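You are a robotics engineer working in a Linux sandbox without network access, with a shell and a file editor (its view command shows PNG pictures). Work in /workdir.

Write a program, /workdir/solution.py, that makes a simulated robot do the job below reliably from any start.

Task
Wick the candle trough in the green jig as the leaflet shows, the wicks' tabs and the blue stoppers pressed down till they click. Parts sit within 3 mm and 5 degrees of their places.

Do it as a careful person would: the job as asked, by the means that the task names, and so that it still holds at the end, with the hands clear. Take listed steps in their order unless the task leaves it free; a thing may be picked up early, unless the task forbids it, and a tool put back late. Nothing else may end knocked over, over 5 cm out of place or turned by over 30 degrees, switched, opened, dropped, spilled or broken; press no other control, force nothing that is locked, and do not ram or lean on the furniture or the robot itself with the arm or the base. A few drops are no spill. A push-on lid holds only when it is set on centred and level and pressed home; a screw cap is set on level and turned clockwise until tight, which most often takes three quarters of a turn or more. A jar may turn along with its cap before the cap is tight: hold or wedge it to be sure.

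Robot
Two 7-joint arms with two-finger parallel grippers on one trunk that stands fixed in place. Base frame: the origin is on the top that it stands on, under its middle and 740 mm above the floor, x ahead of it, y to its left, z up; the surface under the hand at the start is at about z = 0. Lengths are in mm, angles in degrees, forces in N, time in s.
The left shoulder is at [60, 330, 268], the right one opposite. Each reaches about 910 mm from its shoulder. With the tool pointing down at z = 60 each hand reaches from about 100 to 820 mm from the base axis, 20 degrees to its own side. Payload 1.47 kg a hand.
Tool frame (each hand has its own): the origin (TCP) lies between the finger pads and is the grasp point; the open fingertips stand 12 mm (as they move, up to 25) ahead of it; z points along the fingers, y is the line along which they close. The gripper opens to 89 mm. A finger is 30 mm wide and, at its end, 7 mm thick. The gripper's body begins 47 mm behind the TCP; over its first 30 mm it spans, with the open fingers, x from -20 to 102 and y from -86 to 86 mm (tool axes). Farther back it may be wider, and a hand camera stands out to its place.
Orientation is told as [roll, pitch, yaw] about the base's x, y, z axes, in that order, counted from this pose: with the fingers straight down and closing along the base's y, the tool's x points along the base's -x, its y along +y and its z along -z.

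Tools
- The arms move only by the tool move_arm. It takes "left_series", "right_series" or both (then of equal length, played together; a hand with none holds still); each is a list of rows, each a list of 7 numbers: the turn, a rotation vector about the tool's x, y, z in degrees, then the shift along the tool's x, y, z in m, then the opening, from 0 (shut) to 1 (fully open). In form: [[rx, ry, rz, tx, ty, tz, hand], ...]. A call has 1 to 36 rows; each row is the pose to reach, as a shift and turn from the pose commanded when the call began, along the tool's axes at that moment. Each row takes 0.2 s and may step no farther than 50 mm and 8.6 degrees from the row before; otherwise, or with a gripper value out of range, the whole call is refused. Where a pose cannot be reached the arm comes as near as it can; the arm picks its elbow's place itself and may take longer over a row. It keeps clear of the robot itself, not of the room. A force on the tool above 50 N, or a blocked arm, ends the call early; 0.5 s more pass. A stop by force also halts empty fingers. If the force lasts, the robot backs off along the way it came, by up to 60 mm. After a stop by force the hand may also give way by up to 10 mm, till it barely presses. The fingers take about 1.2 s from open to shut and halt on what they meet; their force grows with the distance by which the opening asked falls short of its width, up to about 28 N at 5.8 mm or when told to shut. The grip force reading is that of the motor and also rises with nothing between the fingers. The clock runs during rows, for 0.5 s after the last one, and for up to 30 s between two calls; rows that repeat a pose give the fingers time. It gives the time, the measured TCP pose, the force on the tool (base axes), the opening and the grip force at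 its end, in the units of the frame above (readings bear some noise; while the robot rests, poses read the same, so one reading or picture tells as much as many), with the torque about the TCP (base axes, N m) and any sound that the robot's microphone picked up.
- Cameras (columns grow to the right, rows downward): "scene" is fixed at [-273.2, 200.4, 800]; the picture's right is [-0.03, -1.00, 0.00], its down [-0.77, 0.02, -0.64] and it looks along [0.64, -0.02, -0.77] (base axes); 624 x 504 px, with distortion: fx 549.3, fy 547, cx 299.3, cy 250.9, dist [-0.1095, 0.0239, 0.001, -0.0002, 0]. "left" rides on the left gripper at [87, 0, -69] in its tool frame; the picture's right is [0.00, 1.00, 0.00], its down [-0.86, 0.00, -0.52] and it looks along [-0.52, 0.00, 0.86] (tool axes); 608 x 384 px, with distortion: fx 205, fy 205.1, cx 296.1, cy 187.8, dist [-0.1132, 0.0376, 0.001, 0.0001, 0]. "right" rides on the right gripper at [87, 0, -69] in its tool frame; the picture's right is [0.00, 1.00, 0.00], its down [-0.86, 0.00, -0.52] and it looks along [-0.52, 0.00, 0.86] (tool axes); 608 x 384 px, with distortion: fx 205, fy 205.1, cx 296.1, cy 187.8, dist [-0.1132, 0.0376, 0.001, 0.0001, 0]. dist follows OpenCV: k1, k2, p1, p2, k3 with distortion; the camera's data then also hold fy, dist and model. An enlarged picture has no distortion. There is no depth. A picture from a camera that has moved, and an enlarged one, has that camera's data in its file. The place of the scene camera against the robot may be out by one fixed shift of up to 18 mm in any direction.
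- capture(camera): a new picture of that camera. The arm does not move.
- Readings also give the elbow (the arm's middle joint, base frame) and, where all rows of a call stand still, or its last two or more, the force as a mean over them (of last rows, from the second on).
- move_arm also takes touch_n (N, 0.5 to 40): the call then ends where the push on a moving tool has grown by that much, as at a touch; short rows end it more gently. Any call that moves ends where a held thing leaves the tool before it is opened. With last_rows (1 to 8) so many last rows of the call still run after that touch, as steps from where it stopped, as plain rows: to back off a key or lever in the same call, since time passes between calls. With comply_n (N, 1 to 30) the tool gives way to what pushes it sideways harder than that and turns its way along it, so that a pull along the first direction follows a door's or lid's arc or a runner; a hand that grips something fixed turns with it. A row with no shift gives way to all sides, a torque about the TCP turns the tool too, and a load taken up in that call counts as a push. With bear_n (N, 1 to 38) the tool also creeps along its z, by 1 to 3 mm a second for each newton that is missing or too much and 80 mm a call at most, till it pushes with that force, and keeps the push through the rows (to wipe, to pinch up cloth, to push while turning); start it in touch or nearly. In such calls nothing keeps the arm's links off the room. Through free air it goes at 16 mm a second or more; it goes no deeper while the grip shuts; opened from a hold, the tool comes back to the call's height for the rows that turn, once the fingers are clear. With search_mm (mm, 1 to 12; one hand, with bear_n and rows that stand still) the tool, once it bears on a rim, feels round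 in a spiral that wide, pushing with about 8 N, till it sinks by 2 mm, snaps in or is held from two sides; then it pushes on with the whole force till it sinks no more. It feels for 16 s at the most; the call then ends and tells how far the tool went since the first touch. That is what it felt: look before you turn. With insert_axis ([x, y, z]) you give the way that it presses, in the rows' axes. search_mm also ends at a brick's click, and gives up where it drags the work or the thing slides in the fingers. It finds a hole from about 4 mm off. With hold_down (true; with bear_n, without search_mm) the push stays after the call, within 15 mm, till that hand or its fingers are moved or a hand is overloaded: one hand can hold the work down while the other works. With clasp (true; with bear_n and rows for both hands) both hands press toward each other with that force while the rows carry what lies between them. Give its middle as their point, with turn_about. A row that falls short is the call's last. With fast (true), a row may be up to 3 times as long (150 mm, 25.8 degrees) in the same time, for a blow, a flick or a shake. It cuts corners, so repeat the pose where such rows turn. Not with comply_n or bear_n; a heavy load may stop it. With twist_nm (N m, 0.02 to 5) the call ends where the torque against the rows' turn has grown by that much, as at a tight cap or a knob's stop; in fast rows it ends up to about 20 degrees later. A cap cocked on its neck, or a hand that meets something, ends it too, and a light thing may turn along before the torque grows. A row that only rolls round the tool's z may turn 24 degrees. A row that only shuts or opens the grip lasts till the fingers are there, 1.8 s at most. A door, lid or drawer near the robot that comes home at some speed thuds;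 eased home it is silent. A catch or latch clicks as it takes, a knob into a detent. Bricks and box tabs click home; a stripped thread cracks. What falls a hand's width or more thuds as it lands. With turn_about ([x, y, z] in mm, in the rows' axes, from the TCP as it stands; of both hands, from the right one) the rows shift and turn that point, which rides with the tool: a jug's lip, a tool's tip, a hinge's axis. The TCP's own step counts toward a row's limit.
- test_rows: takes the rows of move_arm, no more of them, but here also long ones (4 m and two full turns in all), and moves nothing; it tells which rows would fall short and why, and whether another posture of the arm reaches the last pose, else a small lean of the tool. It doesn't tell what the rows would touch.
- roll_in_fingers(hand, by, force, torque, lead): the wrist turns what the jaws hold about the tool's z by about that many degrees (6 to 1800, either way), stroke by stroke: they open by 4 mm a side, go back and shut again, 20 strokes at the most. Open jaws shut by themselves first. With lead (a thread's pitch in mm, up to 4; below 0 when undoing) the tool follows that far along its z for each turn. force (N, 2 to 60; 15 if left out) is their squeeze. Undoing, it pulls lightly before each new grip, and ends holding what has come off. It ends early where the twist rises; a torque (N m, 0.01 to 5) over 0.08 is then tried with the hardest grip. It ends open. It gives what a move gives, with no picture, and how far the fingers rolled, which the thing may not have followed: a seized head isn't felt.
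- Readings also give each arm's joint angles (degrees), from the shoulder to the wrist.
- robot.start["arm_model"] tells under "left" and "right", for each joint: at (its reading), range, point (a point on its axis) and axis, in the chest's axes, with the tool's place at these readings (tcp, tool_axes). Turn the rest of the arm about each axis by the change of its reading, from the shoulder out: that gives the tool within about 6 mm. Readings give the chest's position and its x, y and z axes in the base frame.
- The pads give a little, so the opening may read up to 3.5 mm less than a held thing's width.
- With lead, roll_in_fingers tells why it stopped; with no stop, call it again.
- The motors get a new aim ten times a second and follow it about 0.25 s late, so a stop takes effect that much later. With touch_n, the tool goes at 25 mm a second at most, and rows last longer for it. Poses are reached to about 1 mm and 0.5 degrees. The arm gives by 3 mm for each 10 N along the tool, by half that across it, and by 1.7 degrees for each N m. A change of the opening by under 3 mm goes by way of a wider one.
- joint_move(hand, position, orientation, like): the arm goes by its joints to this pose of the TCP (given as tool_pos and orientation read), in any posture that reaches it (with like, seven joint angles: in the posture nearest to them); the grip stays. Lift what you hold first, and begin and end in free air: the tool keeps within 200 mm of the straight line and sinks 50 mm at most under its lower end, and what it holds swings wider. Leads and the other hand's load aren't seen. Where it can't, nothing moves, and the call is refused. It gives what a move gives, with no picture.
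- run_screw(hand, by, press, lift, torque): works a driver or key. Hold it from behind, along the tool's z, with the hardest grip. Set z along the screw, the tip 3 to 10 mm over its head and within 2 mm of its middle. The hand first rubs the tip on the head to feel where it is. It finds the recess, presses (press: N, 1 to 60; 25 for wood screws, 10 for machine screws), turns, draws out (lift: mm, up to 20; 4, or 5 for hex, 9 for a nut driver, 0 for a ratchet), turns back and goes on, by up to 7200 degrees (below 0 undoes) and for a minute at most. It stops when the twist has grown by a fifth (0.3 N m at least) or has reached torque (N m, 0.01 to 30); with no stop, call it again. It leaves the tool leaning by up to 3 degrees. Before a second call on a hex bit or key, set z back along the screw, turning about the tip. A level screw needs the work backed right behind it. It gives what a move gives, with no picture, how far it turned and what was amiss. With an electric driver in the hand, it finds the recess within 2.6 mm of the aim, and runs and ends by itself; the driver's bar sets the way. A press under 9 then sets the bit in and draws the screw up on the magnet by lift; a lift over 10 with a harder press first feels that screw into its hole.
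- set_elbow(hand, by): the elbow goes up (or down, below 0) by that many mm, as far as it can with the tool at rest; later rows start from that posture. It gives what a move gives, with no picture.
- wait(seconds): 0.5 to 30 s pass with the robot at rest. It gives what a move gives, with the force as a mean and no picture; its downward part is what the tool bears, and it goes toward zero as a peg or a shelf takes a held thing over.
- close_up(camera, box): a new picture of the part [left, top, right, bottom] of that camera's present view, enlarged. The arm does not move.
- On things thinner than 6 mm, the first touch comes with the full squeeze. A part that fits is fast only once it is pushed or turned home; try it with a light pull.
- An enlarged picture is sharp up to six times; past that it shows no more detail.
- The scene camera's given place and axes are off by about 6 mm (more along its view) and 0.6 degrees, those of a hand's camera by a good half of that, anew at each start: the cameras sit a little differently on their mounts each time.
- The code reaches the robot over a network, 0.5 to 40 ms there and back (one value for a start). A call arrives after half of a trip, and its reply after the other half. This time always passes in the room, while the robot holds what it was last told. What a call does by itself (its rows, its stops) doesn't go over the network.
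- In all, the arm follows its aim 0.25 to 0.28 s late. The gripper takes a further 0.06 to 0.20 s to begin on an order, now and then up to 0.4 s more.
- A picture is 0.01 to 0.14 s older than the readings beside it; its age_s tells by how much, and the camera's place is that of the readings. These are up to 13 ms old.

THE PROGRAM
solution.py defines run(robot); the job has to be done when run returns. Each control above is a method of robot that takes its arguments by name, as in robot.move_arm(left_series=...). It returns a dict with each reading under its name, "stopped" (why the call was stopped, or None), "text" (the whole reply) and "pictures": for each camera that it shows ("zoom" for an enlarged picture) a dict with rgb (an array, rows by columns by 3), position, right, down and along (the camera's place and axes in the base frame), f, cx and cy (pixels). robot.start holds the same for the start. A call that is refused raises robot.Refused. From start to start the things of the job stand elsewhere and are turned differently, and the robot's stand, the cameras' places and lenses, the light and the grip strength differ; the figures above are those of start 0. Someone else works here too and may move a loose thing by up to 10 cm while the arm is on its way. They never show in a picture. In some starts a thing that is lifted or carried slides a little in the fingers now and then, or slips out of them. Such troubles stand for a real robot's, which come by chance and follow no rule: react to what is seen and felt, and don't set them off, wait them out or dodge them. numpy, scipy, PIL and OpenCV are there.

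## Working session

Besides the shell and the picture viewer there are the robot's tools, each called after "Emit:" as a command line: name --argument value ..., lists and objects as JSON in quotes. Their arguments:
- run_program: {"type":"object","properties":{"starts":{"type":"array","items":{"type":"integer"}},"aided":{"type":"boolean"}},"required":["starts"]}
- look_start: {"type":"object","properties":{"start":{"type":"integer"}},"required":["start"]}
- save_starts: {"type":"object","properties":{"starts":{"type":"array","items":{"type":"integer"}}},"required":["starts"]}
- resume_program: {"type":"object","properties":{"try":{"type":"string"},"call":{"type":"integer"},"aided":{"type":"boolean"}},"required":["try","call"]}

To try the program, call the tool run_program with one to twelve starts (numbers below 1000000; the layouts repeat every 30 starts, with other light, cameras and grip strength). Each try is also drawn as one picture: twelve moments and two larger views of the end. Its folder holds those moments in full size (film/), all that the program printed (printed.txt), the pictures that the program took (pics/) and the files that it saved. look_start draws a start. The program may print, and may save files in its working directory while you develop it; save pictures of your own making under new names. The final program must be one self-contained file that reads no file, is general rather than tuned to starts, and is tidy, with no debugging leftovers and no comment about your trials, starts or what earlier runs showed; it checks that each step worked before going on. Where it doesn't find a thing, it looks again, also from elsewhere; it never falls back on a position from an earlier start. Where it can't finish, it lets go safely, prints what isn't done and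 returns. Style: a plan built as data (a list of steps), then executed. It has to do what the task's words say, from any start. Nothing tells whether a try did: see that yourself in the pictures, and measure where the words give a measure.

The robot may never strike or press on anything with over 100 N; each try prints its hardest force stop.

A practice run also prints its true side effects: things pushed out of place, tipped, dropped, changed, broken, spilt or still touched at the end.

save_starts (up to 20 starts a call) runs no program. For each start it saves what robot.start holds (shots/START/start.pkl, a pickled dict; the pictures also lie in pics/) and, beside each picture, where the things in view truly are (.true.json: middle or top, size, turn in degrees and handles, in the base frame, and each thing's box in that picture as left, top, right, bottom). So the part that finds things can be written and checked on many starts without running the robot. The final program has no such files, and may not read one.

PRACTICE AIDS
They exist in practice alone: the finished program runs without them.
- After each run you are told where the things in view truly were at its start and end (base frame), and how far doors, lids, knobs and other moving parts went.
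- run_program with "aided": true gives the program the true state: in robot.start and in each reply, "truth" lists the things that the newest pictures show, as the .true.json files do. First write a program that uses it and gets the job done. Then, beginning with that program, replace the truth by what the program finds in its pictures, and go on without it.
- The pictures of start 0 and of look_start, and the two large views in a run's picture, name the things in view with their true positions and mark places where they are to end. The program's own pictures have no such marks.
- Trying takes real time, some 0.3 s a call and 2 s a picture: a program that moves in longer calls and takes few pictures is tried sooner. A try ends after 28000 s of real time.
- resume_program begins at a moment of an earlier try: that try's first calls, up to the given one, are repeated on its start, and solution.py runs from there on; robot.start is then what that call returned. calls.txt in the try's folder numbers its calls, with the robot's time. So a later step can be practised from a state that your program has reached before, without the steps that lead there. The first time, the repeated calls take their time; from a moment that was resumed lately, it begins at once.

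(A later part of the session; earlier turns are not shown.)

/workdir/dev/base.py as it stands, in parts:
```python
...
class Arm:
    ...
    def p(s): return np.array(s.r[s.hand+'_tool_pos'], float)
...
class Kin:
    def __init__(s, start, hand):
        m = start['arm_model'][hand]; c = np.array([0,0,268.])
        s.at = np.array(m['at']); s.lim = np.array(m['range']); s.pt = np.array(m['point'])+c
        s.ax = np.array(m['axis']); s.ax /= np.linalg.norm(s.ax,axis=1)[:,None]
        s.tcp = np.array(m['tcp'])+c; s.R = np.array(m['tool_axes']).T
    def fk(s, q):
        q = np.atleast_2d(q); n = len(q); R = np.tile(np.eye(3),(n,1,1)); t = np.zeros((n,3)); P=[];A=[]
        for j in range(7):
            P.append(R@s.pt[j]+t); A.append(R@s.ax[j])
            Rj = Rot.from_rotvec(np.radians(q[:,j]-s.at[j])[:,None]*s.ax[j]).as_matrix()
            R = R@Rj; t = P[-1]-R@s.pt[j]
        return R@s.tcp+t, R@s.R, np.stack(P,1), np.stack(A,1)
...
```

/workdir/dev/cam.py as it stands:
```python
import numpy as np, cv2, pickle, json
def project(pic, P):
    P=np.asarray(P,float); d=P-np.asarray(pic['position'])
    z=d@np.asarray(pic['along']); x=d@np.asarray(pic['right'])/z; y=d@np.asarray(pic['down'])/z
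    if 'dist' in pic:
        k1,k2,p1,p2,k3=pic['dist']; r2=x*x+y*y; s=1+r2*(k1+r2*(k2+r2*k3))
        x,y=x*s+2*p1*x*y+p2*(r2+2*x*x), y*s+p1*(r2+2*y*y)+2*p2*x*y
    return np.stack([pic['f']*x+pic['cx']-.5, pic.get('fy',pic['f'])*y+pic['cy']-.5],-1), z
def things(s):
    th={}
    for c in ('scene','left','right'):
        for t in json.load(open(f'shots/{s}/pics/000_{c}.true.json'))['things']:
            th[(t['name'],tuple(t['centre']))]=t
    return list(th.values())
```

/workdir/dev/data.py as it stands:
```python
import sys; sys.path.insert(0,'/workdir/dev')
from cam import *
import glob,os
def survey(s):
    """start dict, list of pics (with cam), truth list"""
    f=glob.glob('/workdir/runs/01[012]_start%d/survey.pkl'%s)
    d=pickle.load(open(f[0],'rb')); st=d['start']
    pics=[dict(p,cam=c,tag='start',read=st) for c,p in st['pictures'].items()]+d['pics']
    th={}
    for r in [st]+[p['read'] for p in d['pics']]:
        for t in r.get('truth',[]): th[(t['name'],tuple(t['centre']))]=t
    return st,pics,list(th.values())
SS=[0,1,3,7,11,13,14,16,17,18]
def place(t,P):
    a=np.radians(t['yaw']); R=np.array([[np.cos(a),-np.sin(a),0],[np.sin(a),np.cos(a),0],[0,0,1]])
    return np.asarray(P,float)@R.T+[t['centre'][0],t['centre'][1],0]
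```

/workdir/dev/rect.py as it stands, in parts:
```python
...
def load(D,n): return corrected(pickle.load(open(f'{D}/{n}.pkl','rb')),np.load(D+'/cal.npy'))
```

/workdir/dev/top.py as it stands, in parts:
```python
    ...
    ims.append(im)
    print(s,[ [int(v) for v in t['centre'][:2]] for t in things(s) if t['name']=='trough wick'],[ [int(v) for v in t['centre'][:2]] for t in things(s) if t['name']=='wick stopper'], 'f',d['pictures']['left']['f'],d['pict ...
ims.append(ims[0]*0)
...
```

View /workdir/v/a.png

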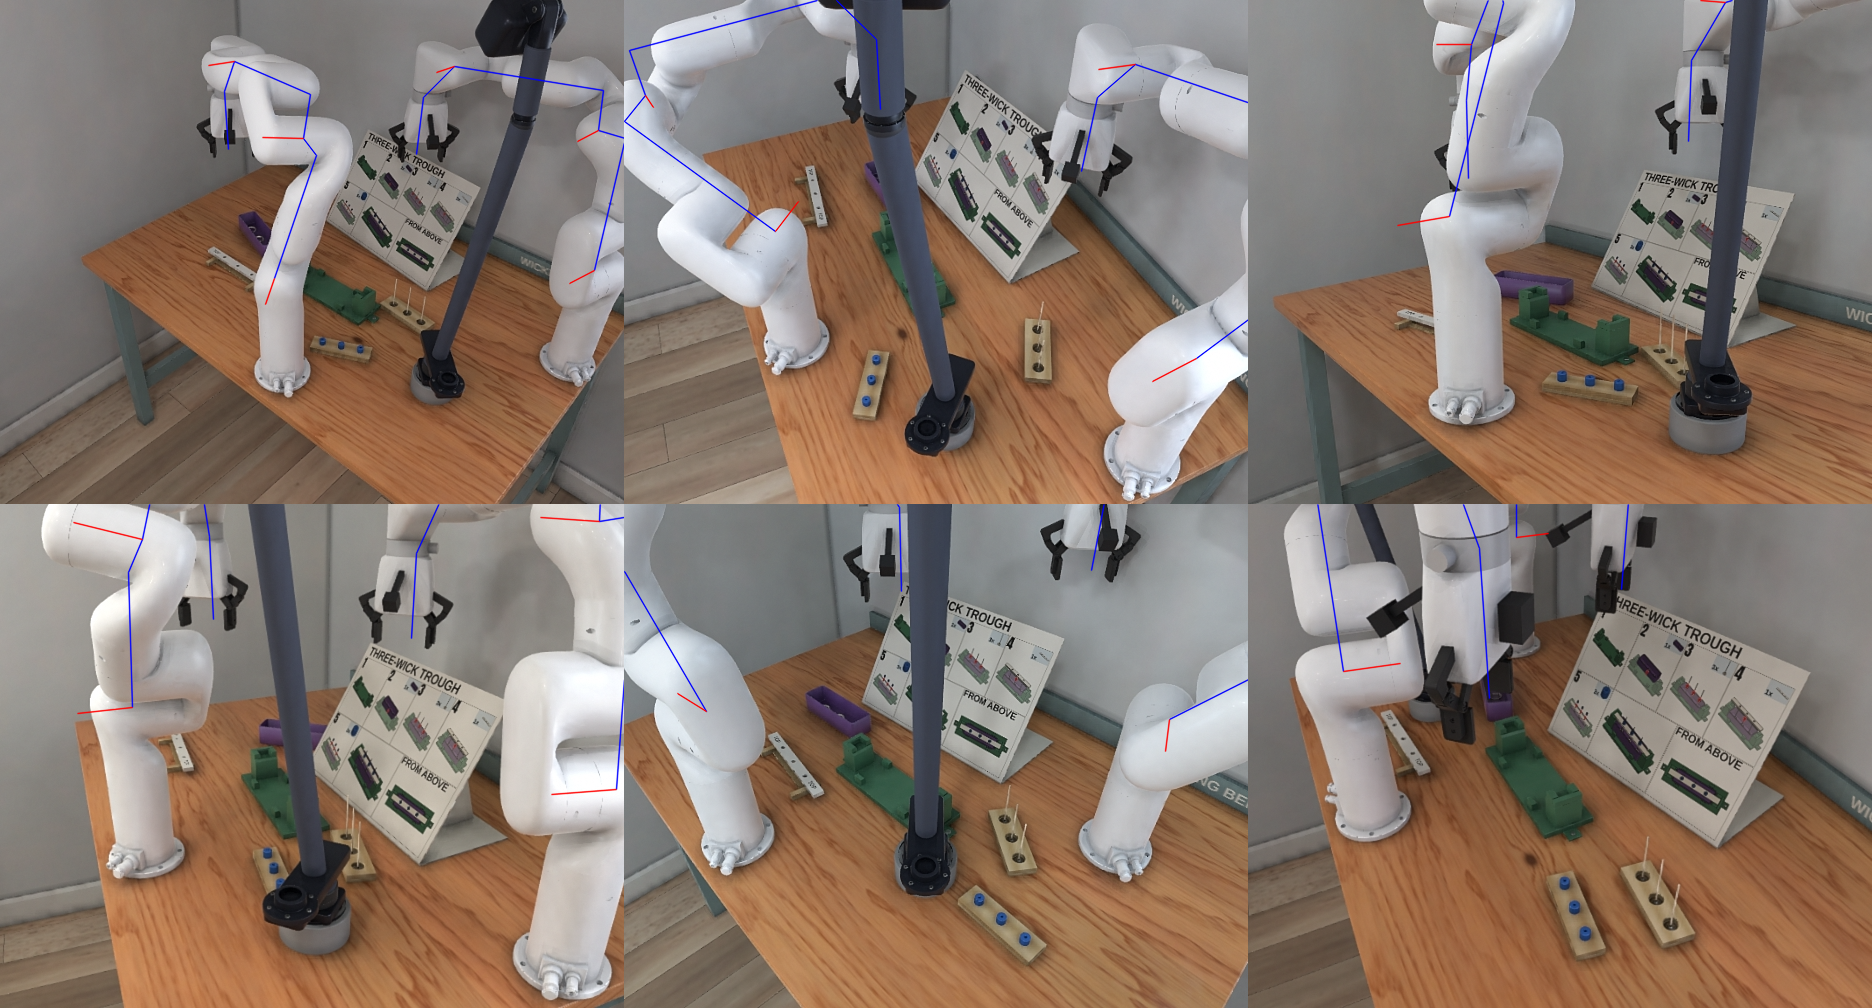

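```bash
cd /workdir && python - <<'E'
import sys; sys.path.insert(0,'dev')
from data import *
from base import Kin
np.set_printoptions(suppress=True,precision=2,linewidth=150)
for s in (0,13):
  d=pickle.load(open(f'shots/{s}/start.pkl','rb'))
  for h in('left','right'):
    k=Kin(d,h); tp,tR,P,A=k.fk(np.zeros(7)); print(h,tp[0],tR[0].round(2).tolist()); print(np.hstack([P[0],A[0]]).round(1).tolist())
E
```

```text
left [ -41.08  329.92 1150.31] [[-1.0, 0.0, -0.0], [-0.0, -1.0, -0.0], [-0.0, -0.0, 1.0]]
[[60.0, 330.0, 268.0, 0.0, 0.0, -1.0], [60.0, 330.0, 268.0, 0.0, 1.0, 0.0], [60.0, 330.0, 561.0, 0.0, -0.0, -1.0], [112.5, 329.9, 561.0, -0.0, 1.0, -0.0], [34.9, 330.0, 903.5, 0.0, -0.0, -1.0], [34.9, 330.0, 903.5, -0.0, 1.0, 0.0], [-41.1, 329.9, 1000.5, 0.0, 0.0, -1.0]]
right [ -41.08 -329.85 1150.33] [[-1.0, 0.0, -0.0], [-0.0, -1.0, 0.0], [-0.0, 0.0, 1.0]]
[[60.0, -330.0, 268.0, 0.0, 0.0, 1.0], [60.0, -330.0, 268.0, -0.0, 1.0, 0.0], [60.0, -330.0, 561.1, -0.0, 0.0, 1.0], [112.5, -330.0, 561.1, 0.0, 1.0, -0.0], [35.0, -330.0, 903.5, -0.0, 0.0, 1.0], [35.0, -330.0, 903.5, -0.0, 1.0, -0.0], [-41.1, -330.0, 1000.5, -0.0, 0.0, 1.0]]
left [ -41.02  329.88 1150.41] [[-1.0, 0.0, 0.0], [-0.0, -1.0, -0.0], [0.0, -0.0, 1.0]]
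[[60.0, 330.0, 268.0, 0.0, 0.0, -1.0], [60.0, 330.0, 268.0, -0.0, 1.0, 0.0], [60.0, 330.0, 561.1, -0.0, 0.0, -1.0], [112.5, 330.0, 561.0, -0.0, 1.0, 0.0], [35.0, 330.0, 903.6, -0.0, 0.0, -1.0], [35.0, 330.0, 903.6, -0.0, 1.0, 0.0], [-41.0, 330.0, 1000.6, -0.0, 0.0, -1.0]]
right [ -41.04 -330.13 1150.33] [[-1.0, 0.0, 0.0], [-0.0, -1.0, -0.0], [0.0, -0.0, 1.0]]
[[60.0, -330.0, 268.0, 0.0, 0.0, 1.0], [60.0, -330.0, 268.0, -0.0, 1.0, 0.0], [60.0, -330.0, 561.0, -0.0, 0.0, 1.0], [112.5, -330.0, 561.0, -0.0, 1.0, 0.0], [35.0, -330.0, 903.5, 0.0, -0.0, 1.0], [35.0, -330.0, 903.5, 0.0, 1.0, 0.0], [-41.0, -330.0, 1000.5, 0.0, -0.0, 1.0]]
```

```bash
cd /workdir && cat > parts/p1_geometry.py <<'E'
"""Wick the candle trough: trough into the jig, three wicks, centring bar, three stoppers.

Lengths are in mm and angles in degrees. A pose is a 4 x 4 matrix in the base frame.
"""
import itertools

import cv2
import numpy as np
from scipy.spatial.transform import Rotation

# ---------------------------------------------------------------- geometry

UP = np.array([0.0, 0.0, 1.0])
FINGERS_DOWN = np.diag([-1.0, 1.0, -1.0, 1.0])
inv = np.linalg.inv
norm = np.linalg.norm


class Trouble(Exception):
    """A step did not go as planned; it may be worth another try."""


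def pose(shift=(0, 0, 0), turn=(0, 0, 0)):
    """The pose with this shift and this rotation vector."""
    matrix = np.eye(4)
    matrix[:3, :3] = Rotation.from_rotvec(turn, degrees=True).as_matrix()
    matrix[:3, 3] = shift
    return matrix


def flat(x=0.0, y=0.0, z=0.0, yaw=0.0):
    return pose((x, y, z), (0, 0, yaw))


def raised(matrix, by):
    return flat(z=by) @ matrix


def moved(matrix, points):
    return np.asarray(points, float) @ matrix[:3, :3].T + matrix[:3, 3]


def turn_of(matrix):
    return Rotation.from_matrix(matrix[..., :3, :3]).as_rotvec(degrees=True)


def yaw_of(matrix):
    return np.degrees(np.arctan2(matrix[1, 0], matrix[0, 0]))


def lean_of(matrix):
    return np.degrees(np.arccos(np.clip(matrix[2, 2], -1, 1)))


def apart(a, b):
    return norm(a[:3, 3] - b[:3, 3])


def ramp(value, low, high):
    return np.clip((value - low) / (high - low), 0, 1)


def box(xs, ys, zs):
    """The corners of a box."""
    return np.array(list(itertools.product(xs, ys, zs)), float)


def ring(radius, z, x=0.0):
    angle = np.linspace(0, 2 * np.pi, 48, endpoint=False)
    return np.column_stack([x + radius * np.cos(angle), radius * np.sin(angle), np.full(48, z)])
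E
cat > parts/p2_views.py <<'E'


# ---------------------------------------------------------------- pictures

WOOD_CHROMA = np.array([0.35, -0.36])  # log(red / green), log(blue / green) of the bench top


class Eye:
    """What has been learnt about one hand's camera: its colour cast and how it sits."""

    def __init__(self, rgb):
        chroma = chroma_of(rgb)[rgb.max(2) > 50]
        wood = WOOD_CHROMA
        for _ in range(10):
            near = norm(chroma - wood, axis=1) < 0.2
            wood = chroma[near].mean(0) if near.any() else wood
        self.cast = (wood - WOOD_CHROMA).astype("f4")
        self.fix = np.eye(4)
        self.calibrated = False


def chroma_of(rgb):
    level = np.log(rgb.astype("f4") + 6)
    return level[..., ::2] - level[..., 1:2]


class View:
    """One picture with its camera."""

    def __init__(self, picture, eye, tool, opening):
        self.eye, self.tool, self.opening = eye, tool, opening
        self.rgb = cv2.GaussianBlur(picture["rgb"].astype("f4"), (0, 0), 0.7)
        self.size = np.array(self.rgb.shape[1::-1])
        self.mount = np.eye(4)
        self.mount[:3] = np.column_stack([picture[k] for k in ("right", "down", "along", "position")])
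        self.focal = np.array([picture["f"], picture.get("fy", picture["f"])])
        self.middle = np.array([picture["cx"], picture["cy"]]) - 0.5
        self.dist = picture.get("dist", np.zeros(5))
        self.colours = self.classify()

    def classify(self):
        """How much each pixel looks like each material, from 0 to 1."""
        u, v = np.moveaxis(chroma_of(self.rgb) - self.eye.cast, 2, 0)
        warm, level = ramp(u - v, 0.25, 0.45), self.rgb[..., 1]
        wood = warm * ramp(u + 0.65 * v, -0.02, 0.04) * ramp(-v, 0.1, 0.2)
        light = level / (np.median(level[wood > 0.5]) if (wood > 0.5).mean() > 0.02 else 110.0)
        return {
            "wood": wood,
            "tan": ramp(u - v, 0.2, 0.28) * ramp(-u - 0.65 * v, -0.02, 0.02) * ramp(u, 0.0, 0.05)
            * ramp(light, 0.7, 1.0),
            "green": ramp(-u, 0.05, 0.25) * ramp(-v, -0.02, 0.08),
            "purple": ramp(u, 0.0, 0.12) * ramp(v, 0.05, 0.25),
            "blue": ramp(-u, 0.02, 0.2) * ramp(v, 0.1, 0.3),
            "pale": ramp(-np.hypot(u, v), -0.22, -0.1) * ramp(light, 0.8, 1.2),
            "grey": ramp(-np.hypot(u, v), -0.22, -0.1),
            "dark": ramp(-light, -0.9, -0.5),
        }

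    @property
    def camera(self):
        return self.mount @ self.eye.fix

    def project(self, points, camera=None):
        """Pixels and depths of points."""
        local = moved(inv(self.camera if camera is None else camera), points)
        depth = local[..., 2]
        x, y = np.moveaxis(local[..., :2], -1, 0) / np.maximum(depth, 1.0)
        k1, k2, p1, p2, k3 = self.dist
        r2 = x * x + y * y
        gain = 1 + r2 * (k1 + r2 * (k2 + r2 * k3))
        bent = np.stack([x * gain + 2 * p1 * x * y + p2 * (r2 + 2 * x * x),
                         y * gain + 2 * p2 * x * y + p1 * (r2 + 2 * y * y)], -1)
        return np.clip(bent * self.focal + self.middle, -3e4, 3e4), depth

    def cover(self, parts):
        """The mask of the pixels that these convex parts take up."""
        mask = np.zeros(self.rgb.shape[:2], "u1")
        for part in parts:
            pixels, depth = self.project(part)
            if (depth > 5).sum() > 2:
                hull = cv2.convexHull((pixels[depth > 5] * 8).round().astype("i4"))
                cv2.fillConvexPoly(mask, hull, 1, shift=3)
        return mask.astype("f4")


def sample(image, pixels, beyond=0.0):
    """The image's values at an array (rows, columns, 2) of pixels."""
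    return cv2.remap(image, pixels.astype("f4"), None, cv2.INTER_LINEAR, borderValue=(beyond,) * 3)
E
cat > parts/p3_search.py <<'E'


# ---------------------------------------------------------------- rough search on the bench

CELL = 4.0
GRID = np.stack(np.meshgrid(np.arange(-600, 1150, CELL), np.arange(-1000, 1000, CELL), indexing="ij"), -1)


def slab(colour, length, width, heights, gap):
    """Patches that describe a block of one colour with bare wood around it."""
    body = [(0, 0, length - 6, width - 6)]
    rim = [(0, side * (width / 2 + gap), length, 12) for side in (-1, 1)]
    ends = [(side * (length / 2 + gap), 0, 12, width) for side in (-1, 1)]
    inside = [(colour, z, 0.6 / len(heights), body) for z in heights]
    return inside + [(colour, heights[-1], -0.25, rim), (colour, heights[-1], -0.15, ends)]


# Patches are (colour, height, weight, rectangles as x, y, length, width); a negative weight asks for wood.
PATTERNS = {
    "jig": slab("green", 259, 89, (0, 12), 30),
    "trough": slab("purple", 180, 56, (0, 44), 30),
    "bar": slab("pale", 230, 22, (20,), 16),
    "holder": slab("tan", 140, 44, (14,), 16),
    "leaflet": [("pale", 12, 0.25, [(0, -88, 410, 8)]), ("pale", 130, 0.15, [(0, -40, 410, 8)]),
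                ("pale", 240, 0.1, [(0, 0, 410, 8)]), ("pale", 0, -0.3, [(0, -110, 410, 12)]),
                ("pale", 0, -0.2, [(-228, -95, 20, 20), (228, -95, 20, 20)])],
}


class Survey:
    """Several pictures laid onto the bench, to search for things by their colour and size."""

    def __init__(self, views, hidden=()):
        self.views, self.planes = views, {}
        self.open = [1 - view.cover(hidden) for view in views]

    def votes(self, colour, z):
        """How many pictures show this colour at each cell of the plane at height z."""
        if z not in self.planes:
            points = np.dstack([GRID, np.full(GRID.shape[:2], z)])
            self.planes[z] = [np.where(depth[..., None] > 20, pixels, -9).astype("f4")
                              for pixels, depth in (view.project(points) for view in self.views)]
        return sum(sample(view.colours[colour] * free, pixels)
                   for view, free, pixels in zip(self.views, self.open, self.planes[z]))

    def evidence(self, colour, z):
        """From 1 where all pictures show the colour to -1 where all show bare wood."""
        yes, no = self.votes(colour, z), self.votes("wood", z)
        return (yes - no) / (yes + no + 0.3)

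    def bench(self):
        """The pose and the half sizes of the bench top that the robot stands on."""
        wood = cv2.morphologyEx((self.votes("wood", 0) > 0.8).astype("u1"), cv2.MORPH_OPEN, np.ones((5, 5), "u1"))
        _, labels = cv2.connectedComponents(cv2.dilate(wood, np.ones((15, 15), "u1")))
        near = labels[(norm(GRID - (250, 0), axis=2) < 450) & (wood > 0)]
        if not near.size:
            raise Trouble("the bench is not in view")
        middle, size, yaw = cv2.minAreaRect(GRID[(labels == np.bincount(near).argmax()) & (wood > 0)].astype("f4"))
        return flat(*middle, yaw=yaw), np.array(size) / 2 + CELL

    def find(self, patches, allowed, count=1, turns=180):
        """The best places of a pattern, each as (score, pose)."""
        rows, columns = (slice(max(i.min() - 70, 0), i.max() + 70) for i in np.nonzero(allowed))
        maps = [self.evidence(colour, z)[rows, columns] for colour, z, _, _ in patches]
        best, best_yaw = np.full(maps[0].shape, -1.0), np.zeros(maps[0].shape)
        for yaw in np.arange(0, turns, 4.0):
            score = sum(weight * cv2.filter2D(evidence, -1, stencil(shapes, yaw))
                        for evidence, (_, _, weight, shapes) in zip(maps, patches))
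            best_yaw[score > best] = yaw
            best = np.maximum(best, score)
        best[~allowed[rows, columns]] = -1
        cells, found = GRID[rows, columns], []
        for _ in range(count):
            cell = np.unravel_index(best.argmax(), best.shape)
            found.append((best[cell], flat(*cells[cell], yaw=best_yaw[cell])))
            along, across = np.moveaxis(abs((cells - cells[cell]) @ found[-1][1][:2, :2]), 2, 0)
            best[(along < 110) & (across < 35)] = -1
        return found


def stencil(shapes, yaw):
    """A kernel that averages over some rectangles, turned by yaw."""
    corners = [moved(flat(yaw=yaw), box((x - a / 2, x + a / 2), (y - b / 2, y + b / 2), (0,)))[:, 1::-1] / CELL
               for x, y, a, b in shapes]
    reach = int(np.abs(corners).max()) + 2
    kernel = np.zeros((2 * reach + 1,) * 2, "u1")
    for points in corners:
        cv2.fillConvexPoly(kernel, cv2.convexHull(((points + reach) * 8).astype("i4")), 1, shift=3)
    return kernel.astype("f4") / kernel.sum()
E
cat > dev/t_search.py <<'E'
import sys,time; sys.path.insert(0,'dev')
from data import survey,SS
import pickle
exec(''.join(open('parts/'+f).read() for f in ('p1_geometry.py','p2_views.py','p3_search.py')))
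res={}
for s in SS:
    st,pics,T=survey(s); t0=time.time()
    eyes={c:Eye(np.vstack([p['rgb'] for p in pics if p['cam']==c and p['tag']!='start'])) for c in('left','right')}
    V=[View(p,eyes[p['cam']],None,89) for p in pics if p['cam']!='scene' and p['tag']!='start']
    S=Survey(V); B,half=S.bench()
    loc=abs((GRID-B[:2,3])@B[:2,:2]); ins=lambda m:(loc<half-m).all(2)
    (sc,L),=S.find(PATTERNS['leaflet'],ins(70),turns=360)
    S.open=[1-v.cover([moved(L,np.vstack([box((-212,212),(-97,97),(0,)),box((-212,212),(5,),(268,))]))]) for v in V]
    out=[('leaflet',sc,L)]
    for n in('jig','trough','bar','holder'):
        for sc,P in S.find(PATTERNS[n],ins(20),2+(n=='holder')): out.append((n,sc,P))
    line='%d bench %s %s %.0f %.1fs'%(s,B[:2,3].round(),(2*half).round(),yaw_of(B),time.time()-t0)
    for n,sc,P in out:
        c=[t for t in T if n in t['name'] and t['name'] not in('trough wick','bar rest')]
        if c:
            t=min(c,key=lambda t:norm(t['centre'][:2]-P[:2,3])); e=norm(t['centre'][:2]-P[:2,3]); a=(yaw_of(P)-t['yaw']+90)%180-90
            line+=' | %s %.2f '%(n[:3],sc)+('%.0f/%.0f'%(e,a) if e<60 else 'x')
        else: line+=' | %s %.2f %s %.0f'%(n,sc,P[:2,3],yaw_of(P))
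    print(line); res[s]=(B,half,out)
pickle.dump(res,open('dev/coarse.pkl','wb'))
E
python dev/t_search.py
```

```text
0 bench [354. 178.] [1267.  825.] 45 64.6s | lea 0.74 1/2 | jig 0.88 [328. 204.] 44 | jig 0.39 [404. 284.] 56 | tro 0.84 3/-1 | tro 0.30 39/-1 | bar 0.91 3/0 | bar 0.40 x | hol 0.79 5/1 | hol 0.67 4/-4 | hol 0.19 x
1 bench [ 323. -149.] [ 825. 1286.] 45 73.0s | lea 0.74 6/-0 | jig 0.85 [ 288. -168.] 136 | jig 0.44 [224. -72.] 116 | tro 0.83 5/-3 | tro 0.41 x | bar 0.45 7/1 | bar 0.44 x | hol 0.79 3/1 | hol 0.64 4/1 | hol 0.24 x
3 bench [355. 171.] [1261.  817.] 45 64.9s | lea 0.76 9/2 | jig 0.88 [328. 200.] 44 | jig 0.41 [404. 280.] 48 | tro 0.81 4/0 | tro 0.30 x | bar 0.81 4/0 | bar 0.40 x | hol 0.77 4/0 | hol 0.65 3/-3 | hol 0.18 x
7 bench [214.  33.] [1274.  825.] 45 55.1s | lea 0.76 1/1 | jig 0.86 [188.  64.] 44 | jig 0.39 [88.  8.] 8 | tro 0.88 4/2 | tro 0.29 x | bar 0.88 0/0 | bar 0.45 x | holder 0.81 [  68. -148.] 8 | holder 0.66 [ -96. -112.] 44 | holder 0.28 [420. 196.] 44
11 bench [360. 184.] [1277.  825.] 45 50.8s | lea 0.74 9/1 | jig 0.86 [328. 208.] 44 | jig 0.42 [244. 136.] 32 | tro 0.81 6/2 | tro 0.34 x | bar 0.82 6/2 | bar 0.42 x | hol 0.80 5/-1 | hol 0.63 5/2 | hol 0.25 x
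13 bench [ 320. -148.] [ 817. 1264.] 45 52.7s | lea 0.79 4/0 | jig 0.89 [ 292. -168.] 136 | jig 0.37 [ 272. -200.] 148 | tro 0.78 8/1 | tro 0.30 x | bar 0.51 2/1 | bar 0.46 x | hol 0.79 5/1 | hol 0.68 4/3 | hol 0.24 x
14 bench [348. 172.] [1264.  817.] 45 51.6s | lea 0.76 3/-1 | jig 0.89 [328. 204.] 44 | jig 0.41 [256. 120.] 56 | tro 0.80 6/0 | tro 0.36 31/20 | bar 0.81 3/-1 | bar 0.45 x | hol 0.79 4/0 | hol 0.50 x | hol 0.25 x
16 bench [285. 103.] [1258.  817.] 45 62.5s | lea 0.74 7/2 | jig 0.85 [260. 132.] 44 | jig 0.43 [344. 204.] 32 | tro 0.82 4/0 | tro 0.35 x | bar 0.68 6/0 | bar 0.45 x | hol 0.77 6/-1 | hol 0.44 x | hol 0.26 x
17 bench [226.  77.] [ 818. 1257.] 0 49.0s | lea 0.79 1/2 | jig 0.85 [188.  76.] 92 | jig 0.38 [188. -36.] 88 | tro 0.84 3/-1 | tro 0.29 x | bar 0.86 1/1 | bar 0.50 x | hol 0.84 6/-1 | hol 0.61 x | hol 0.23 x
18 bench [229. 174.] [ 818. 1268.] 0 44.6s | lea 0.83 4/-3 | jig 0.84 [188. 176.] 88 | jig 0.40 [168.  64.] 72 | tro 0.83 1/1 | tro 0.29 x | bar 0.71 1/-1 | bar 0.49 x | hol 0.88 1/0 | hol 0.66 4/-1 | hol 0.29 x
```

```bash
cd /workdir && sed -i 's/^for s in SS:/for s in [int(a) for a in sys.argv[1:]] or SS:/; s/^pickle.dump/if len(res)>5: pickle.dump/' dev/t_search.py && python -m cProfile -s tottime dev/t_search.py 0 | head -20 | cut -c1-160; nproc; python -c "import cv2;print(cv2.getNumThreads())"; uptime
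```

```text
0 bench [354. 178.] [1267.  825.] 45 68.5s | lea 0.74 1/2 | jig 0.88 [328. 204.] 44 | jig 0.39 [404. 284.] 56 | tro 0.84 3/-1 | tro 0.30 39/-1 | bar 0.91 3/0 | 
         550805 function calls (536135 primitive calls) in 69.736 seconds

   Ordered by: internal time

   ncalls  tottime  percall  cumtime  percall filename:lineno(function)
     1080   64.658    0.060   64.658    0.060 {filter2D}
       32    0.653    0.020    0.909    0.028 <string>:133(project)
        5    0.412    0.082   67.389   13.478 <string>:219(find)
     2272    0.401    0.000    0.401    0.000 {method 'reduce' of 'numpy.ufunc' objects}
      309    0.267    0.001   66.063    0.214 {built-in method builtins.sum}
     1350    0.260    0.000   65.452    0.048 <string>:225(<genexpr>)
     1566    0.258    0.000    0.259    0.000 <string>:39(moved)
      156    0.239    0.002    0.239    0.002 {remap}
        2    0.238    0.119    0.719    0.359 <string>:81(__init__)
    64/61    0.149    0.002    0.157    0.003 {built-in method _imp.create_dynamic}
     1541    0.145    0.000    0.199    0.000 <string>:23(pose)
      718    0.118    0.000    0.118    0.000 {method 'read' of '_io.BufferedReader' objects}
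     2852    0.118    0.000    0.118    0.000 {method 'astype' of 'numpy.ndarray' objects}
     1080    0.111    0.000    0.534    0.000 <string>:239(stencil)
2
2
 17:07:41 up 46 min,  0 users,  load average: 0.94, 0.90, 0.59
```

```bash
cd /workdir && python - <<'E'
s=open('parts/p3_search.py').read()
a=s.index('    def find(self')
s=s[:a]+'''    def find(self, patches, allowed, count=1, turns=180):
        """The best places of a pattern, each as (score, pose)."""
        maps = [self.evidence(colour, z).astype("f4") for colour, z, _, _ in patches]
        middle = np.argwhere(allowed).mean(0)
        side = int(2 * norm(np.argwhere(allowed) - middle, axis=1).max()) + 130
        best, best_yaw = np.full(allowed.shape, -1.0), np.zeros(allowed.shape)
        for yaw in np.arange(0, turns, 4.0):
            warp = cv2.getRotationMatrix2D(middle[::-1], -yaw, 1)
            warp[:, 2] += side / 2 - middle[::-1]
            score = np.zeros((side, side), "f4")
            for evidence, (_, _, weight, shapes) in zip(maps, patches):
                turned = cv2.warpAffine(evidence, warp, (side, side))
                for x, y, length, width in shapes:
                    mean = cv2.blur(turned, (int(width / CELL) | 1, int(length / CELL) | 1))
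                    score += weight / len(shapes) * np.roll(mean, (-round(x / CELL), -round(y / CELL)), (0, 1))
            score = cv2.warpAffine(score, warp, allowed.shape[::-1], flags=cv2.INTER_LINEAR | cv2.WARP_INVERSE_MAP)
            best_yaw[score > best] = yaw
            best = np.maximum(best, score)
        best[~allowed] = -1
        found = []
        for _ in range(count):
            cell = np.unravel_index(best.argmax(), best.shape)
            found.append((best[cell], flat(*GRID[cell], yaw=best_yaw[cell])))
            best[within(found[-1][1], (110, 35))] = -1
        return found


def within(place, half):
    """The cells of the grid that lie in a rectangle."""
    return (abs((GRID - place[:2, 3]) @ place[:2, :2]) < half).all(2)
'''
open('parts/p3_search.py','w').write(s)
E
python dev/t_search.py
```

```text
0 bench [354. 178.] [1267.  825.] 45 8.2s | lea 0.75 4/2 | jig 0.88 [328. 204.] 44 | jig 0.40 [400. 288.] 56 | tro 0.84 3/-1 | tro 0.30 x | bar 0.90 3/0 | bar 0.40 x | hol 0.79 5/1 | hol 0.72 4/0 | hol 0.21 x
1 bench [ 323. -149.] [ 825. 1286.] 45 8.0s | lea 0.75 20/4 | jig 0.86 [ 288. -168.] 136 | jig 0.45 [224. -72.] 112 | tro 0.84 5/1 | tro 0.41 x | bar 0.44 x | bar 0.43 7/1 | hol 0.81 6/1 | hol 0.72 2/1 | hol 0.26 x
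3 bench [355. 171.] [1261.  817.] 45 7.5s | lea 0.77 5/2 | jig 0.88 [328. 200.] 44 | jig 0.42 [404. 280.] 52 | tro 0.81 3/0 | tro 0.32 40/4 | bar 0.81 4/0 | bar 0.40 x | hol 0.76 4/0 | hol 0.70 1/1 | hol 0.19 x
7 bench [214.  33.] [1274.  825.] 45 7.6s | lea 0.77 3/1 | jig 0.86 [188.  64.] 44 | jig 0.40 [88.  8.] 8 | tro 0.88 1/2 | tro 0.29 x | bar 0.87 0/0 | bar 0.45 x | holder 0.82 [  68. -148.] 8 | holder 0.70 [ -96. -112.] 44 | holder 0.29 [420. 196.] 48
11 bench [360. 184.] [1277.  825.] 45 8.2s | lea 0.74 9/1 | jig 0.86 [328. 208.] 44 | jig 0.43 [244. 136.] 32 | tro 0.82 6/2 | tro 0.33 x | bar 0.82 6/2 | bar 0.42 x | hol 0.82 5/-1 | hol 0.67 5/2 | hol 0.25 x
13 bench [ 320. -148.] [ 817. 1264.] 45 7.5s | lea 0.79 5/0 | jig 0.89 [ 292. -172.] 136 | jig 0.38 [212. -96.] 140 | tro 0.78 4/1 | tro 0.29 x | bar 0.51 2/1 | bar 0.48 x | hol 0.80 3/1 | hol 0.71 4/-1 | hol 0.26 x
14 bench [348. 172.] [1264.  817.] 45 7.3s | lea 0.78 10/3 | jig 0.89 [324. 204.] 44 | jig 0.42 [256. 116.] 60 | tro 0.79 6/0 | tro 0.35 31/12 | bar 0.80 3/-1 | bar 0.43 x | hol 0.83 4/0 | hol 0.54 x | hol 0.28 x
16 bench [285. 103.] [1258.  817.] 45 8.4s | lea 0.75 4/2 | jig 0.85 [260. 136.] 44 | jig 0.43 [344. 208.] 32 | tro 0.83 4/0 | tro 0.35 x | bar 0.69 6/0 | bar 0.45 x | hol 0.80 0/-1 | hol 0.48 x | hol 0.27 x
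17 bench [226.  77.] [ 818. 1257.] 0 8.5s | lea 0.80 16/-2 | jig 0.85 [188.  76.] 92 | jig 0.39 [188. -36.] 92 | tro 0.85 3/-1 | tro 0.29 x | bar 0.84 1/1 | bar 0.50 x | hol 0.84 6/-1 | hol 0.69 x | hol 0.27 x
18 bench [229. 174.] [ 818. 1268.] 0 7.0s | lea 0.84 8/-3 | jig 0.85 [188. 172.] 88 | jig 0.39 [168.  60.] 68 | tro 0.83 1/1 | tro 0.29 x | bar 0.70 1/-1 | bar 0.51 x | hol 0.87 1/0 | hol 0.70 2/3 | hol 0.30 x
```

```bash
cd /workdir && python - <<'E'
s=open('parts/p3_search.py').read()
s=s.replace('[(0, -40, 410, 8)]','[(0, -5, 410, 8)]').replace('[(0, 0, 410, 8)]','[(0, 71, 410, 8)]')
open('parts/p3_search.py','w').write(s)
s=open('dev/t_search.py').read()
s=s.replace('box((-212,212),(5,),(268,))','box((-212,212),(93,),(268,))')
open('dev/t_search.py','w').write(s)
s=open('parts/p1_geometry.py').read()
s=s.replace('from scipy.spatial','from scipy.sparse.csgraph import dijkstra\nfrom scipy.spatial')
open('parts/p1_geometry.py','w').write(s)
E
cat > parts/p5_chain.py <<'E'


# ---------------------------------------------------------------- kinematics and free space

def solid(place, half, radius=0.0):
    """An obstacle: a box with these half sizes, padded by radius."""
    return inv(place).astype("f4"), np.array(half, "f4"), radius


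def distance(solids, points):
    """How far points are from the nearest solid."""
    least = np.full(points.shape[:-1], 1e3, "f4")
    for to_local, half, radius in solids:
        x, y, z = (abs(points @ to_local[i, :3] + to_local[i, 3]) - half[i] for i in range(3))
        outside = np.sqrt(np.maximum(x, 0) ** 2 + np.maximum(y, 0) ** 2 + np.maximum(z, 0) ** 2)
        least = np.minimum(least, outside + np.minimum(np.maximum(np.maximum(x, y), z), 0) - radius)
    return least


# The robot's fixed parts: the mast with its foot, plate and head, and the feet of the arms.
STAND = [solid(flat(z=0), (0, 0, 10), 50), solid(flat(z=60), (0, 0, 10), 40), solid(flat(z=105), (83, 28, 8), 2),
         solid(pose((-92, 0, 490), (0, -13.7, 0)), (0, 0, 390), 21), solid(flat(-170, 0, 930), (60, 100, 60), 40),
         solid(flat(60, 330), (0, 0, 150), 58), solid(flat(60, -330), (0, 0, 150), 58)]

# Balls that fill the links of an upright arm: link, ahead of its foot, towards the mast, height, radius.
LINK_BALLS = np.array([
    (1, 0, 0, 210, 52), (1, 0, 0, 268, 54), (1, 0, 60, 268, 56),
    (2, 0, 72, 285, 54), (2, 0, 72, 345, 54), (2, 0, 35, 385, 54), (2, 0, 0, 400, 52), (2, 0, 0, 450, 50),
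    (3, 12, 25, 500, 50), (3, 12, -25, 500, 50), (3, 52, 55, 561, 50), (3, 52, 0, 561, 48), (3, 52, -55, 561, 50),
    (4, 20, 45, 620, 48), (4, 20, -45, 620, 48), (4, -15, 20, 670, 48), (4, -15, -20, 670, 48), (4, -25, 0, 730, 46),
    (5, -25, 0, 780, 44), (5, -25, 25, 840, 38), (5, -25, -25, 840, 38), (5, -25, 35, 900, 42), (5, -25, -35, 900, 42),
    (6, -65, 0, 903, 44), (6, -101, 0, 903, 44), (6, -101, 0, 945, 43), (6, -101, 0, 985, 42)], float)


def fingertip(opening):
    """How far the fingertips stand ahead of the tool point."""
    return 25 - 13 * (max(opening, 0) / 89) ** 2


def hand_balls(opening):
    """Balls (x, y, z, radius in the tool frame) that fill the gripper and its camera."""
    tip, gap = fingertip(opening), opening / 2
    balls = [(0, 0, -72, 29), (0, 0, -100, 33), (-40, 0, -88, 22), (-40, 0, -108, 22),
             (94, 0, -84, 22), (52, 0, -114, 11), (70, 0, -102, 11)]
    for side in (-1, 1):
        balls += [(0, side * 25, -72, 29), (0, side * 22, -100, 33), (0, side * 14, -128, 39), (0, side * 16, -162, 39),
                  (0, side * (gap + 16), tip - 45, 16), (0, side * (44 + 0.6 * gap), tip - 72, 17)]
        balls += [(x, side * (gap + 6), tip - back, 7) for x in (-8, 8) for back in (7, 22)]
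    return np.array(balls, float)


class Chain:
    """One arm's kinematics and rough shape."""

    def __init__(self, start, side):
        model, chest = start["arm_model"][side], np.array(start["chest position"], float)
        self.home, self.limits = np.array(model["at"], float), np.array(model["range"], float)
        self.points = np.array(model["point"], float) + chest
        self.axes = np.array(model["axis"], float) / norm(model["axis"], axis=1, keepdims=True)
        self.cross = np.cross(np.eye(3), self.axes[:, None])
        self.tool = pose(np.array(model["tcp"]) + chest)
        self.tool[:3, :3] = Rotation.from_matrix(np.array(model["tool_axes"]).T).as_matrix()
        self.foot = self.points[0] * (1, 1, 0)
        self.link = LINK_BALLS[:, 0].astype(int)
        upright = LINK_BALLS[:, 1:4] * (1, -np.sign(self.foot[1]), 1) + self.foot
        back = inv(self.links(np.zeros((1, 7)))[0, self.link])
        self.centres = np.einsum("kij,kj->ki", back[:, :3, :3], upright) + back[:, :3, 3]
        self.random = np.random.default_rng(0)

    def links(self, joints):
        """How each link has moved from its home posture; joints is (n, 7)."""
        angle = np.radians(joints - self.home)[..., None, None]
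        step = np.tile(np.eye(4), (len(joints), 7, 1, 1))
        step[..., :3, :3] += np.sin(angle) * self.cross + (1 - np.cos(angle)) * (self.cross @ self.cross)
        step[..., :3, 3] = self.points - np.einsum("nkij,kj->nki", step[..., :3, :3], self.points)
        links = [np.tile(np.eye(4), (len(joints), 1, 1))]
        for joint in range(7):
            links.append(links[-1] @ step[:, joint])
        return np.stack(links, 1)

    def forward(self, joints):
        return self.links(np.atleast_2d(joints))[:, 7] @ self.tool

    def solve(self, goals, joints, rounds=20):
        """Joint angles near the given ones for tool poses, and whether they reach them."""
        joints = np.array(joints, float)
        for _ in range(rounds):
            links = self.links(joints)
            tool = links[:, 7] @ self.tool
            axes = np.einsum("nkij,kj->nki", links[:, :7, :3, :3], self.axes)
            points = np.einsum("nkij,kj->nki", links[:, :7, :3, :3], self.points) + links[:, :7, :3, 3]
            turn = goals[..., :3, :3] @ tool[:, :3, :3].transpose(0, 2, 1)
            spin = (turn - turn.transpose(0, 2, 1))[:, (2, 0, 1), (1, 2, 0)] / 2
            angle = np.arctan2(norm(spin, axis=1), (np.trace(turn, axis1=1, axis2=2) - 1) / 2)
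            error = np.hstack([(goals[..., :3, 3] - tool[:, :3, 3]) / 300,
                               spin * (angle / (norm(spin, axis=1) + 1e-12))[:, None]])
            slopes = np.concatenate([np.cross(axes, tool[:, None, :3, 3] - points) / 300, axes], 2)
            normal = slopes.transpose(0, 2, 1) @ slopes + 1e-3 * np.eye(6)
            change = np.degrees(slopes @ np.linalg.solve(normal, error[..., None]))[..., 0]
            joints += change / np.maximum(1, abs(change).max(1, keepdims=True) / 35)
        return joints, norm(error, axis=1) < 2e-3

    def slack(self, joints):
        return np.minimum(joints - self.limits[:, 0], self.limits[:, 1] - joints)

    def balls(self, joints, hand):
        """The centres and radii of the balls of the links, then of the hand."""
        links = self.links(np.atleast_2d(joints))
        arm = np.einsum("nkij,kj->nki", links[:, self.link, :3, :3], self.centres) + links[:, self.link, :3, 3]
        tool = links[:, 7] @ self.tool
        tip = hand[:, :3] @ tool[:, :3, :3].transpose(0, 2, 1) + tool[:, None, :3, 3]
        return np.hstack([arm, tip]).astype("f4"), np.r_[LINK_BALLS[:, 4], hand[:, 3]].astype("f4")

    def clearance(self, joints, hand, solids):
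        """How near the arm comes to the solids and to itself."""
        centres, radii = self.balls(joints, hand)
        link = np.r_[self.link, np.full(len(hand), 7)]
        room = distance(solids, centres) - radii
        room[:, link == 1] = 1e3
        room[:, link > 2] = np.minimum(room, distance(STAND, centres) - radii)[:, link > 2]
        a, b = np.nonzero((link[:, None] >= link + 3) & (link[:, None] >= 5))
        own = norm(centres[:, a] - centres[:, b], axis=2) - radii[a] - radii[b]
        return np.minimum(room.min(1), own.min(1))

    def postures(self, tracks, hand, solids, now):
        """For tracks (n, k) of tool poses, the cost and the joint angles (n, k, 7) of the best posture for each."""
        swings = np.array([-75, -35, 0, 35, 75])
        goals = np.repeat(tracks, len(swings), 0)
        wrist = goals[:, 0, :3, 3] - 246 * goals[:, 0, :3, 2] - self.foot
        bearing = np.degrees(np.arctan2(wrist[:, 1], wrist[:, 0])) * self.axes[0, 2]
        swing = np.tile(swings, len(tracks))
        joints = np.tile([0.0, -15, 0, 115, 0, 80, 0], (len(goals), 1))
        joints[:, 0], joints[:, 2] = bearing + swing, -swing
        joints, good = self.solve(goals[:, 0], joints, 25)
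        path = [(joints + 180) % 360 - 180]
        for k in range(1, tracks.shape[1]):
            joints, reached = self.solve(goals[:, k], path[-1], 6)
            path.append(joints)
            good &= reached
        path = np.stack(path, 1)
        slack = self.slack(path).min(1)
        good &= slack.min(1) > 4
        room = np.full(len(goals), -1.0)
        if good.any():
            room[good] = self.clearance(path[good].reshape(-1, 7), hand, solids).reshape(good.sum(), -1).min(1)
        cost = (0.04 * np.maximum(0, 40 - room) ** 2 + np.maximum(0, 20 - slack).sum(1)
                + 0.06 * abs(path[:, 0, 2]) + 0.04 * abs(path[:, 0, 4]) + 0.04 * abs(path[:, 0] - now).sum(1)
                + np.maximum(0, 20 - abs(path[:, :, 5])).max(1))
        cost = np.where(room > 4, cost, np.inf).reshape(len(tracks), -1)
        return cost.min(1), path.reshape(cost.shape + path.shape[1:])[np.arange(len(cost)), cost.argmin(1)]

    def route(self, start, goal, hand, solids):
        """Postures from start to goal between which the joints can go straight."""
        ends = np.array([start, goal])
        need = min(15, self.clearance(ends, hand, solids).min() - 2)
        lifted = [self.solve(raised(self.forward(ends), by), ends, 10)[0] for by in (30, 70, 130, 220)]
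        share = self.random.random((600, 1))
        spread = self.random.normal(size=(600, 7)) * self.random.choice([8, 20, 40], (600, 1))
        between = np.vstack([*lifted, start + share * (goal - start) + spread])
        tools = self.forward(between)
        between = between[(self.slack(between).min(1) > 4) & (tools[:, 2, 2] < -0.4)]
        nodes = np.vstack([ends, between[self.clearance(between, hand, solids) > need + 5][:200]])
        places = self.forward(nodes)[:, :3, 3]
        weights = norm(nodes[:, None] - nodes, axis=2) + 0.4 * norm(places[:, None] - places, axis=2) + 10
        checked = set()
        for _ in range(1500):
            lengths, before = dijkstra(weights, indices=1, return_predecessors=True)
            if np.isinf(lengths[0]):
                break
            path = [0]
            while path[-1] != 1:
                path.append(before[path[-1]])
            for a, b in zip(path, path[1:]):
                if (a, b) not in checked:
                    line = np.linspace(nodes[a], nodes[b], 2 + int(abs(nodes[a] - nodes[b])[:6].max() / 2
                                                                   + abs(nodes[a] - nodes[b])[6] / 8))
                    if self.clearance(line, hand, solids).min() < need or self.forward(line)[:, 2, 2].max() > -0.1:
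                        weights[a, b] = weights[b, a] = 0
                        break
                    checked.add((a, b))
            else:
                return nodes[path]
        raise Trouble("no free way for the arm")
E
python dev/t_search.py | cut -c1-100
cat > dev/t_plan.py <<'E'
import sys,time; sys.path.insert(0,'dev')
from data import survey,SS
import pickle
exec(''.join(open('parts/'+f).read() for f in ('p1_geometry.py','p5_chain.py')))
C=pickle.load(open('dev/coarse.pkl','rb'))
def tool(p,yaw,tilt,z): return flat(p[0],p[1],z,yaw)@pose(turn=(0,tilt,0))@FINGERS_DOWN
for s in SS:
    st,pics,T=survey(s); B,half,out=C[s]; get=lambda n:[o[2] for o in out if o[0]==n][0]
    J=get('jig'); L=get('leaflet')
    sol=[solid(L@pose((0,-96,0),(55,0,0))@flat(0,162,-75),(210,162,75))]
    # walls: back and left end
    fw=L[:3,1]; ax=np.argmax(abs(fw@B[:3,:2])); sg=np.sign(fw@B[:3,ax]); n=B[:3,ax]*sg; l=np.cross(UP,n)
    for d,h in((n,half[ax]),(l,half[1-ax])): sol.append(solid(flat(*(B[:3,3]+d*(h+500))[:2],yaw=np.degrees(np.arctan2(d[1],d[0]))),(500,3000,3000)))
    ch={h:Chain(st,h) for h in('left','right')}; t0=time.time()
    def best(p,yaws,z,op,lift):
        r={}
        for h,c in ch.items():
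            r[h]={}
            for tilt in (0,-15,15,-30,30,-45,45):
                tr=np.array([[raised(tool(p,y,tilt,z),b) for b in (lift,lift/2,0)] for y in yaws])
                cost,q=c.postures(tr,hand_balls(op),sol,c.home); r[h][tilt]=cost.min()
        return r
    def comb(a,b):
        return ' '.join('%s:%s'%(h[0],min(((round(min(a[h][t]+b[h][t],999)+abs(t)),t) for t in a[h]))) for h in ch)
    Y=np.arange(0,360,30); jy=[yaw_of(J),yaw_of(J)+180]; line=[]
    for nm,z,op in(('candle trough',42,80),('centring bar',33,45)):
        t=[t for t in T if t['name']==nm][0]
        line.append(nm[-3:]+' '+comb(best(t['centre'],[t['yaw'],t['yaw']+180],z,op,130),best(J[:3,3],jy,z+30,op,110)))
    for nm,z,z2,op in(('trough wick',100,111,25),('wick stopper',40,92,32)):
        jg=best(min((moved(J,(x,0,0)) for x in(-54,54)),key=norm),Y,z2,op,90)
        t=min([t for t in T if t['name']==nm],key=lambda t:norm(t['centre']))
        line.append(nm[-4:]+' '+comb(best(t['centre'],Y,z,op,110),jg))
    print(s,' | '.join(line),'%.0fs'%(time.time()-t0),flush=True)
E
python dev/t_plan.py
```

```text
0 bench [354. 178.] [1267.  825.] 45 7.0s | lea 0.74 38/-2 | jig 0.88 [328. 204.] 44 | jig 0.40 [400
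1 bench [ 323. -149.] [ 825. 1286.] 45 6.7s | lea 0.74 4/-0 | jig 0.86 [ 288. -168.] 136 | jig 0.45 
3 bench [355. 171.] [1261.  817.] 45 6.9s | lea 0.77 9/2 | jig 0.88 [328. 200.] 44 | jig 0.42 [404. 
7 bench [214.  33.] [1274.  825.] 45 8.2s | lea 0.72 1/1 | jig 0.86 [188.  64.] 44 | jig 0.40 [88.  
11 bench [360. 184.] [1277.  825.] 45 7.9s | lea 0.73 9/1 | jig 0.86 [328. 208.] 44 | jig 0.43 [244.
13 bench [ 320. -148.] [ 817. 1264.] 45 7.7s | lea 0.79 5/0 | jig 0.89 [ 292. -172.] 136 | jig 0.38 
14 bench [348. 172.] [1264.  817.] 45 7.2s | lea 0.77 16/3 | jig 0.89 [324. 204.] 44 | jig 0.42 [256
16 bench [285. 103.] [1258.  817.] 45 7.0s | lea 0.75 4/2 | jig 0.85 [260. 136.] 44 | jig 0.43 [344.
17 bench [226.  77.] [ 818. 1257.] 0 7.9s | lea 0.80 16/-2 | jig 0.85 [188.  76.] 92 | jig 0.39 [188
18 bench [229. 174.] [ 818. 1268.] 0 8.1s | lea 0.84 8/-3 | jig 0.85 [188. 172.] 88 | jig 0.39 [168.Traceback (most recent call last):
  File "/workdir/dev/t_plan.py", line 28, in <module>
    line.append(nm[-3:]+' '+comb(best(t['centre'],[t['yaw'],t['yaw']+180],z,op,130),best(J[:3,3],jy,z+30,op,110)))
                                 ~~~~^^^^^^^^^^^^^^^^^^^^^^^^^^^^^^^^^^^^^^^^^^^^^^
  File "/workdir/dev/t_plan.py", line 21, in best
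    cost,q=c.postures(tr,hand_balls(op),sol,c.home); r[h][tilt]=cost.min()
           ~~~~~~~~~~^^^^^^^^^^^^^^^^^^^^^^^^^^^^^^
  File "<string>", line 216, in postures
  File "<string>", line 187, in clearance
  File "<string>", line 180, in balls
ValueError: operands could not be broadcast together with shapes (30,27,3) (27,30,3) 
```

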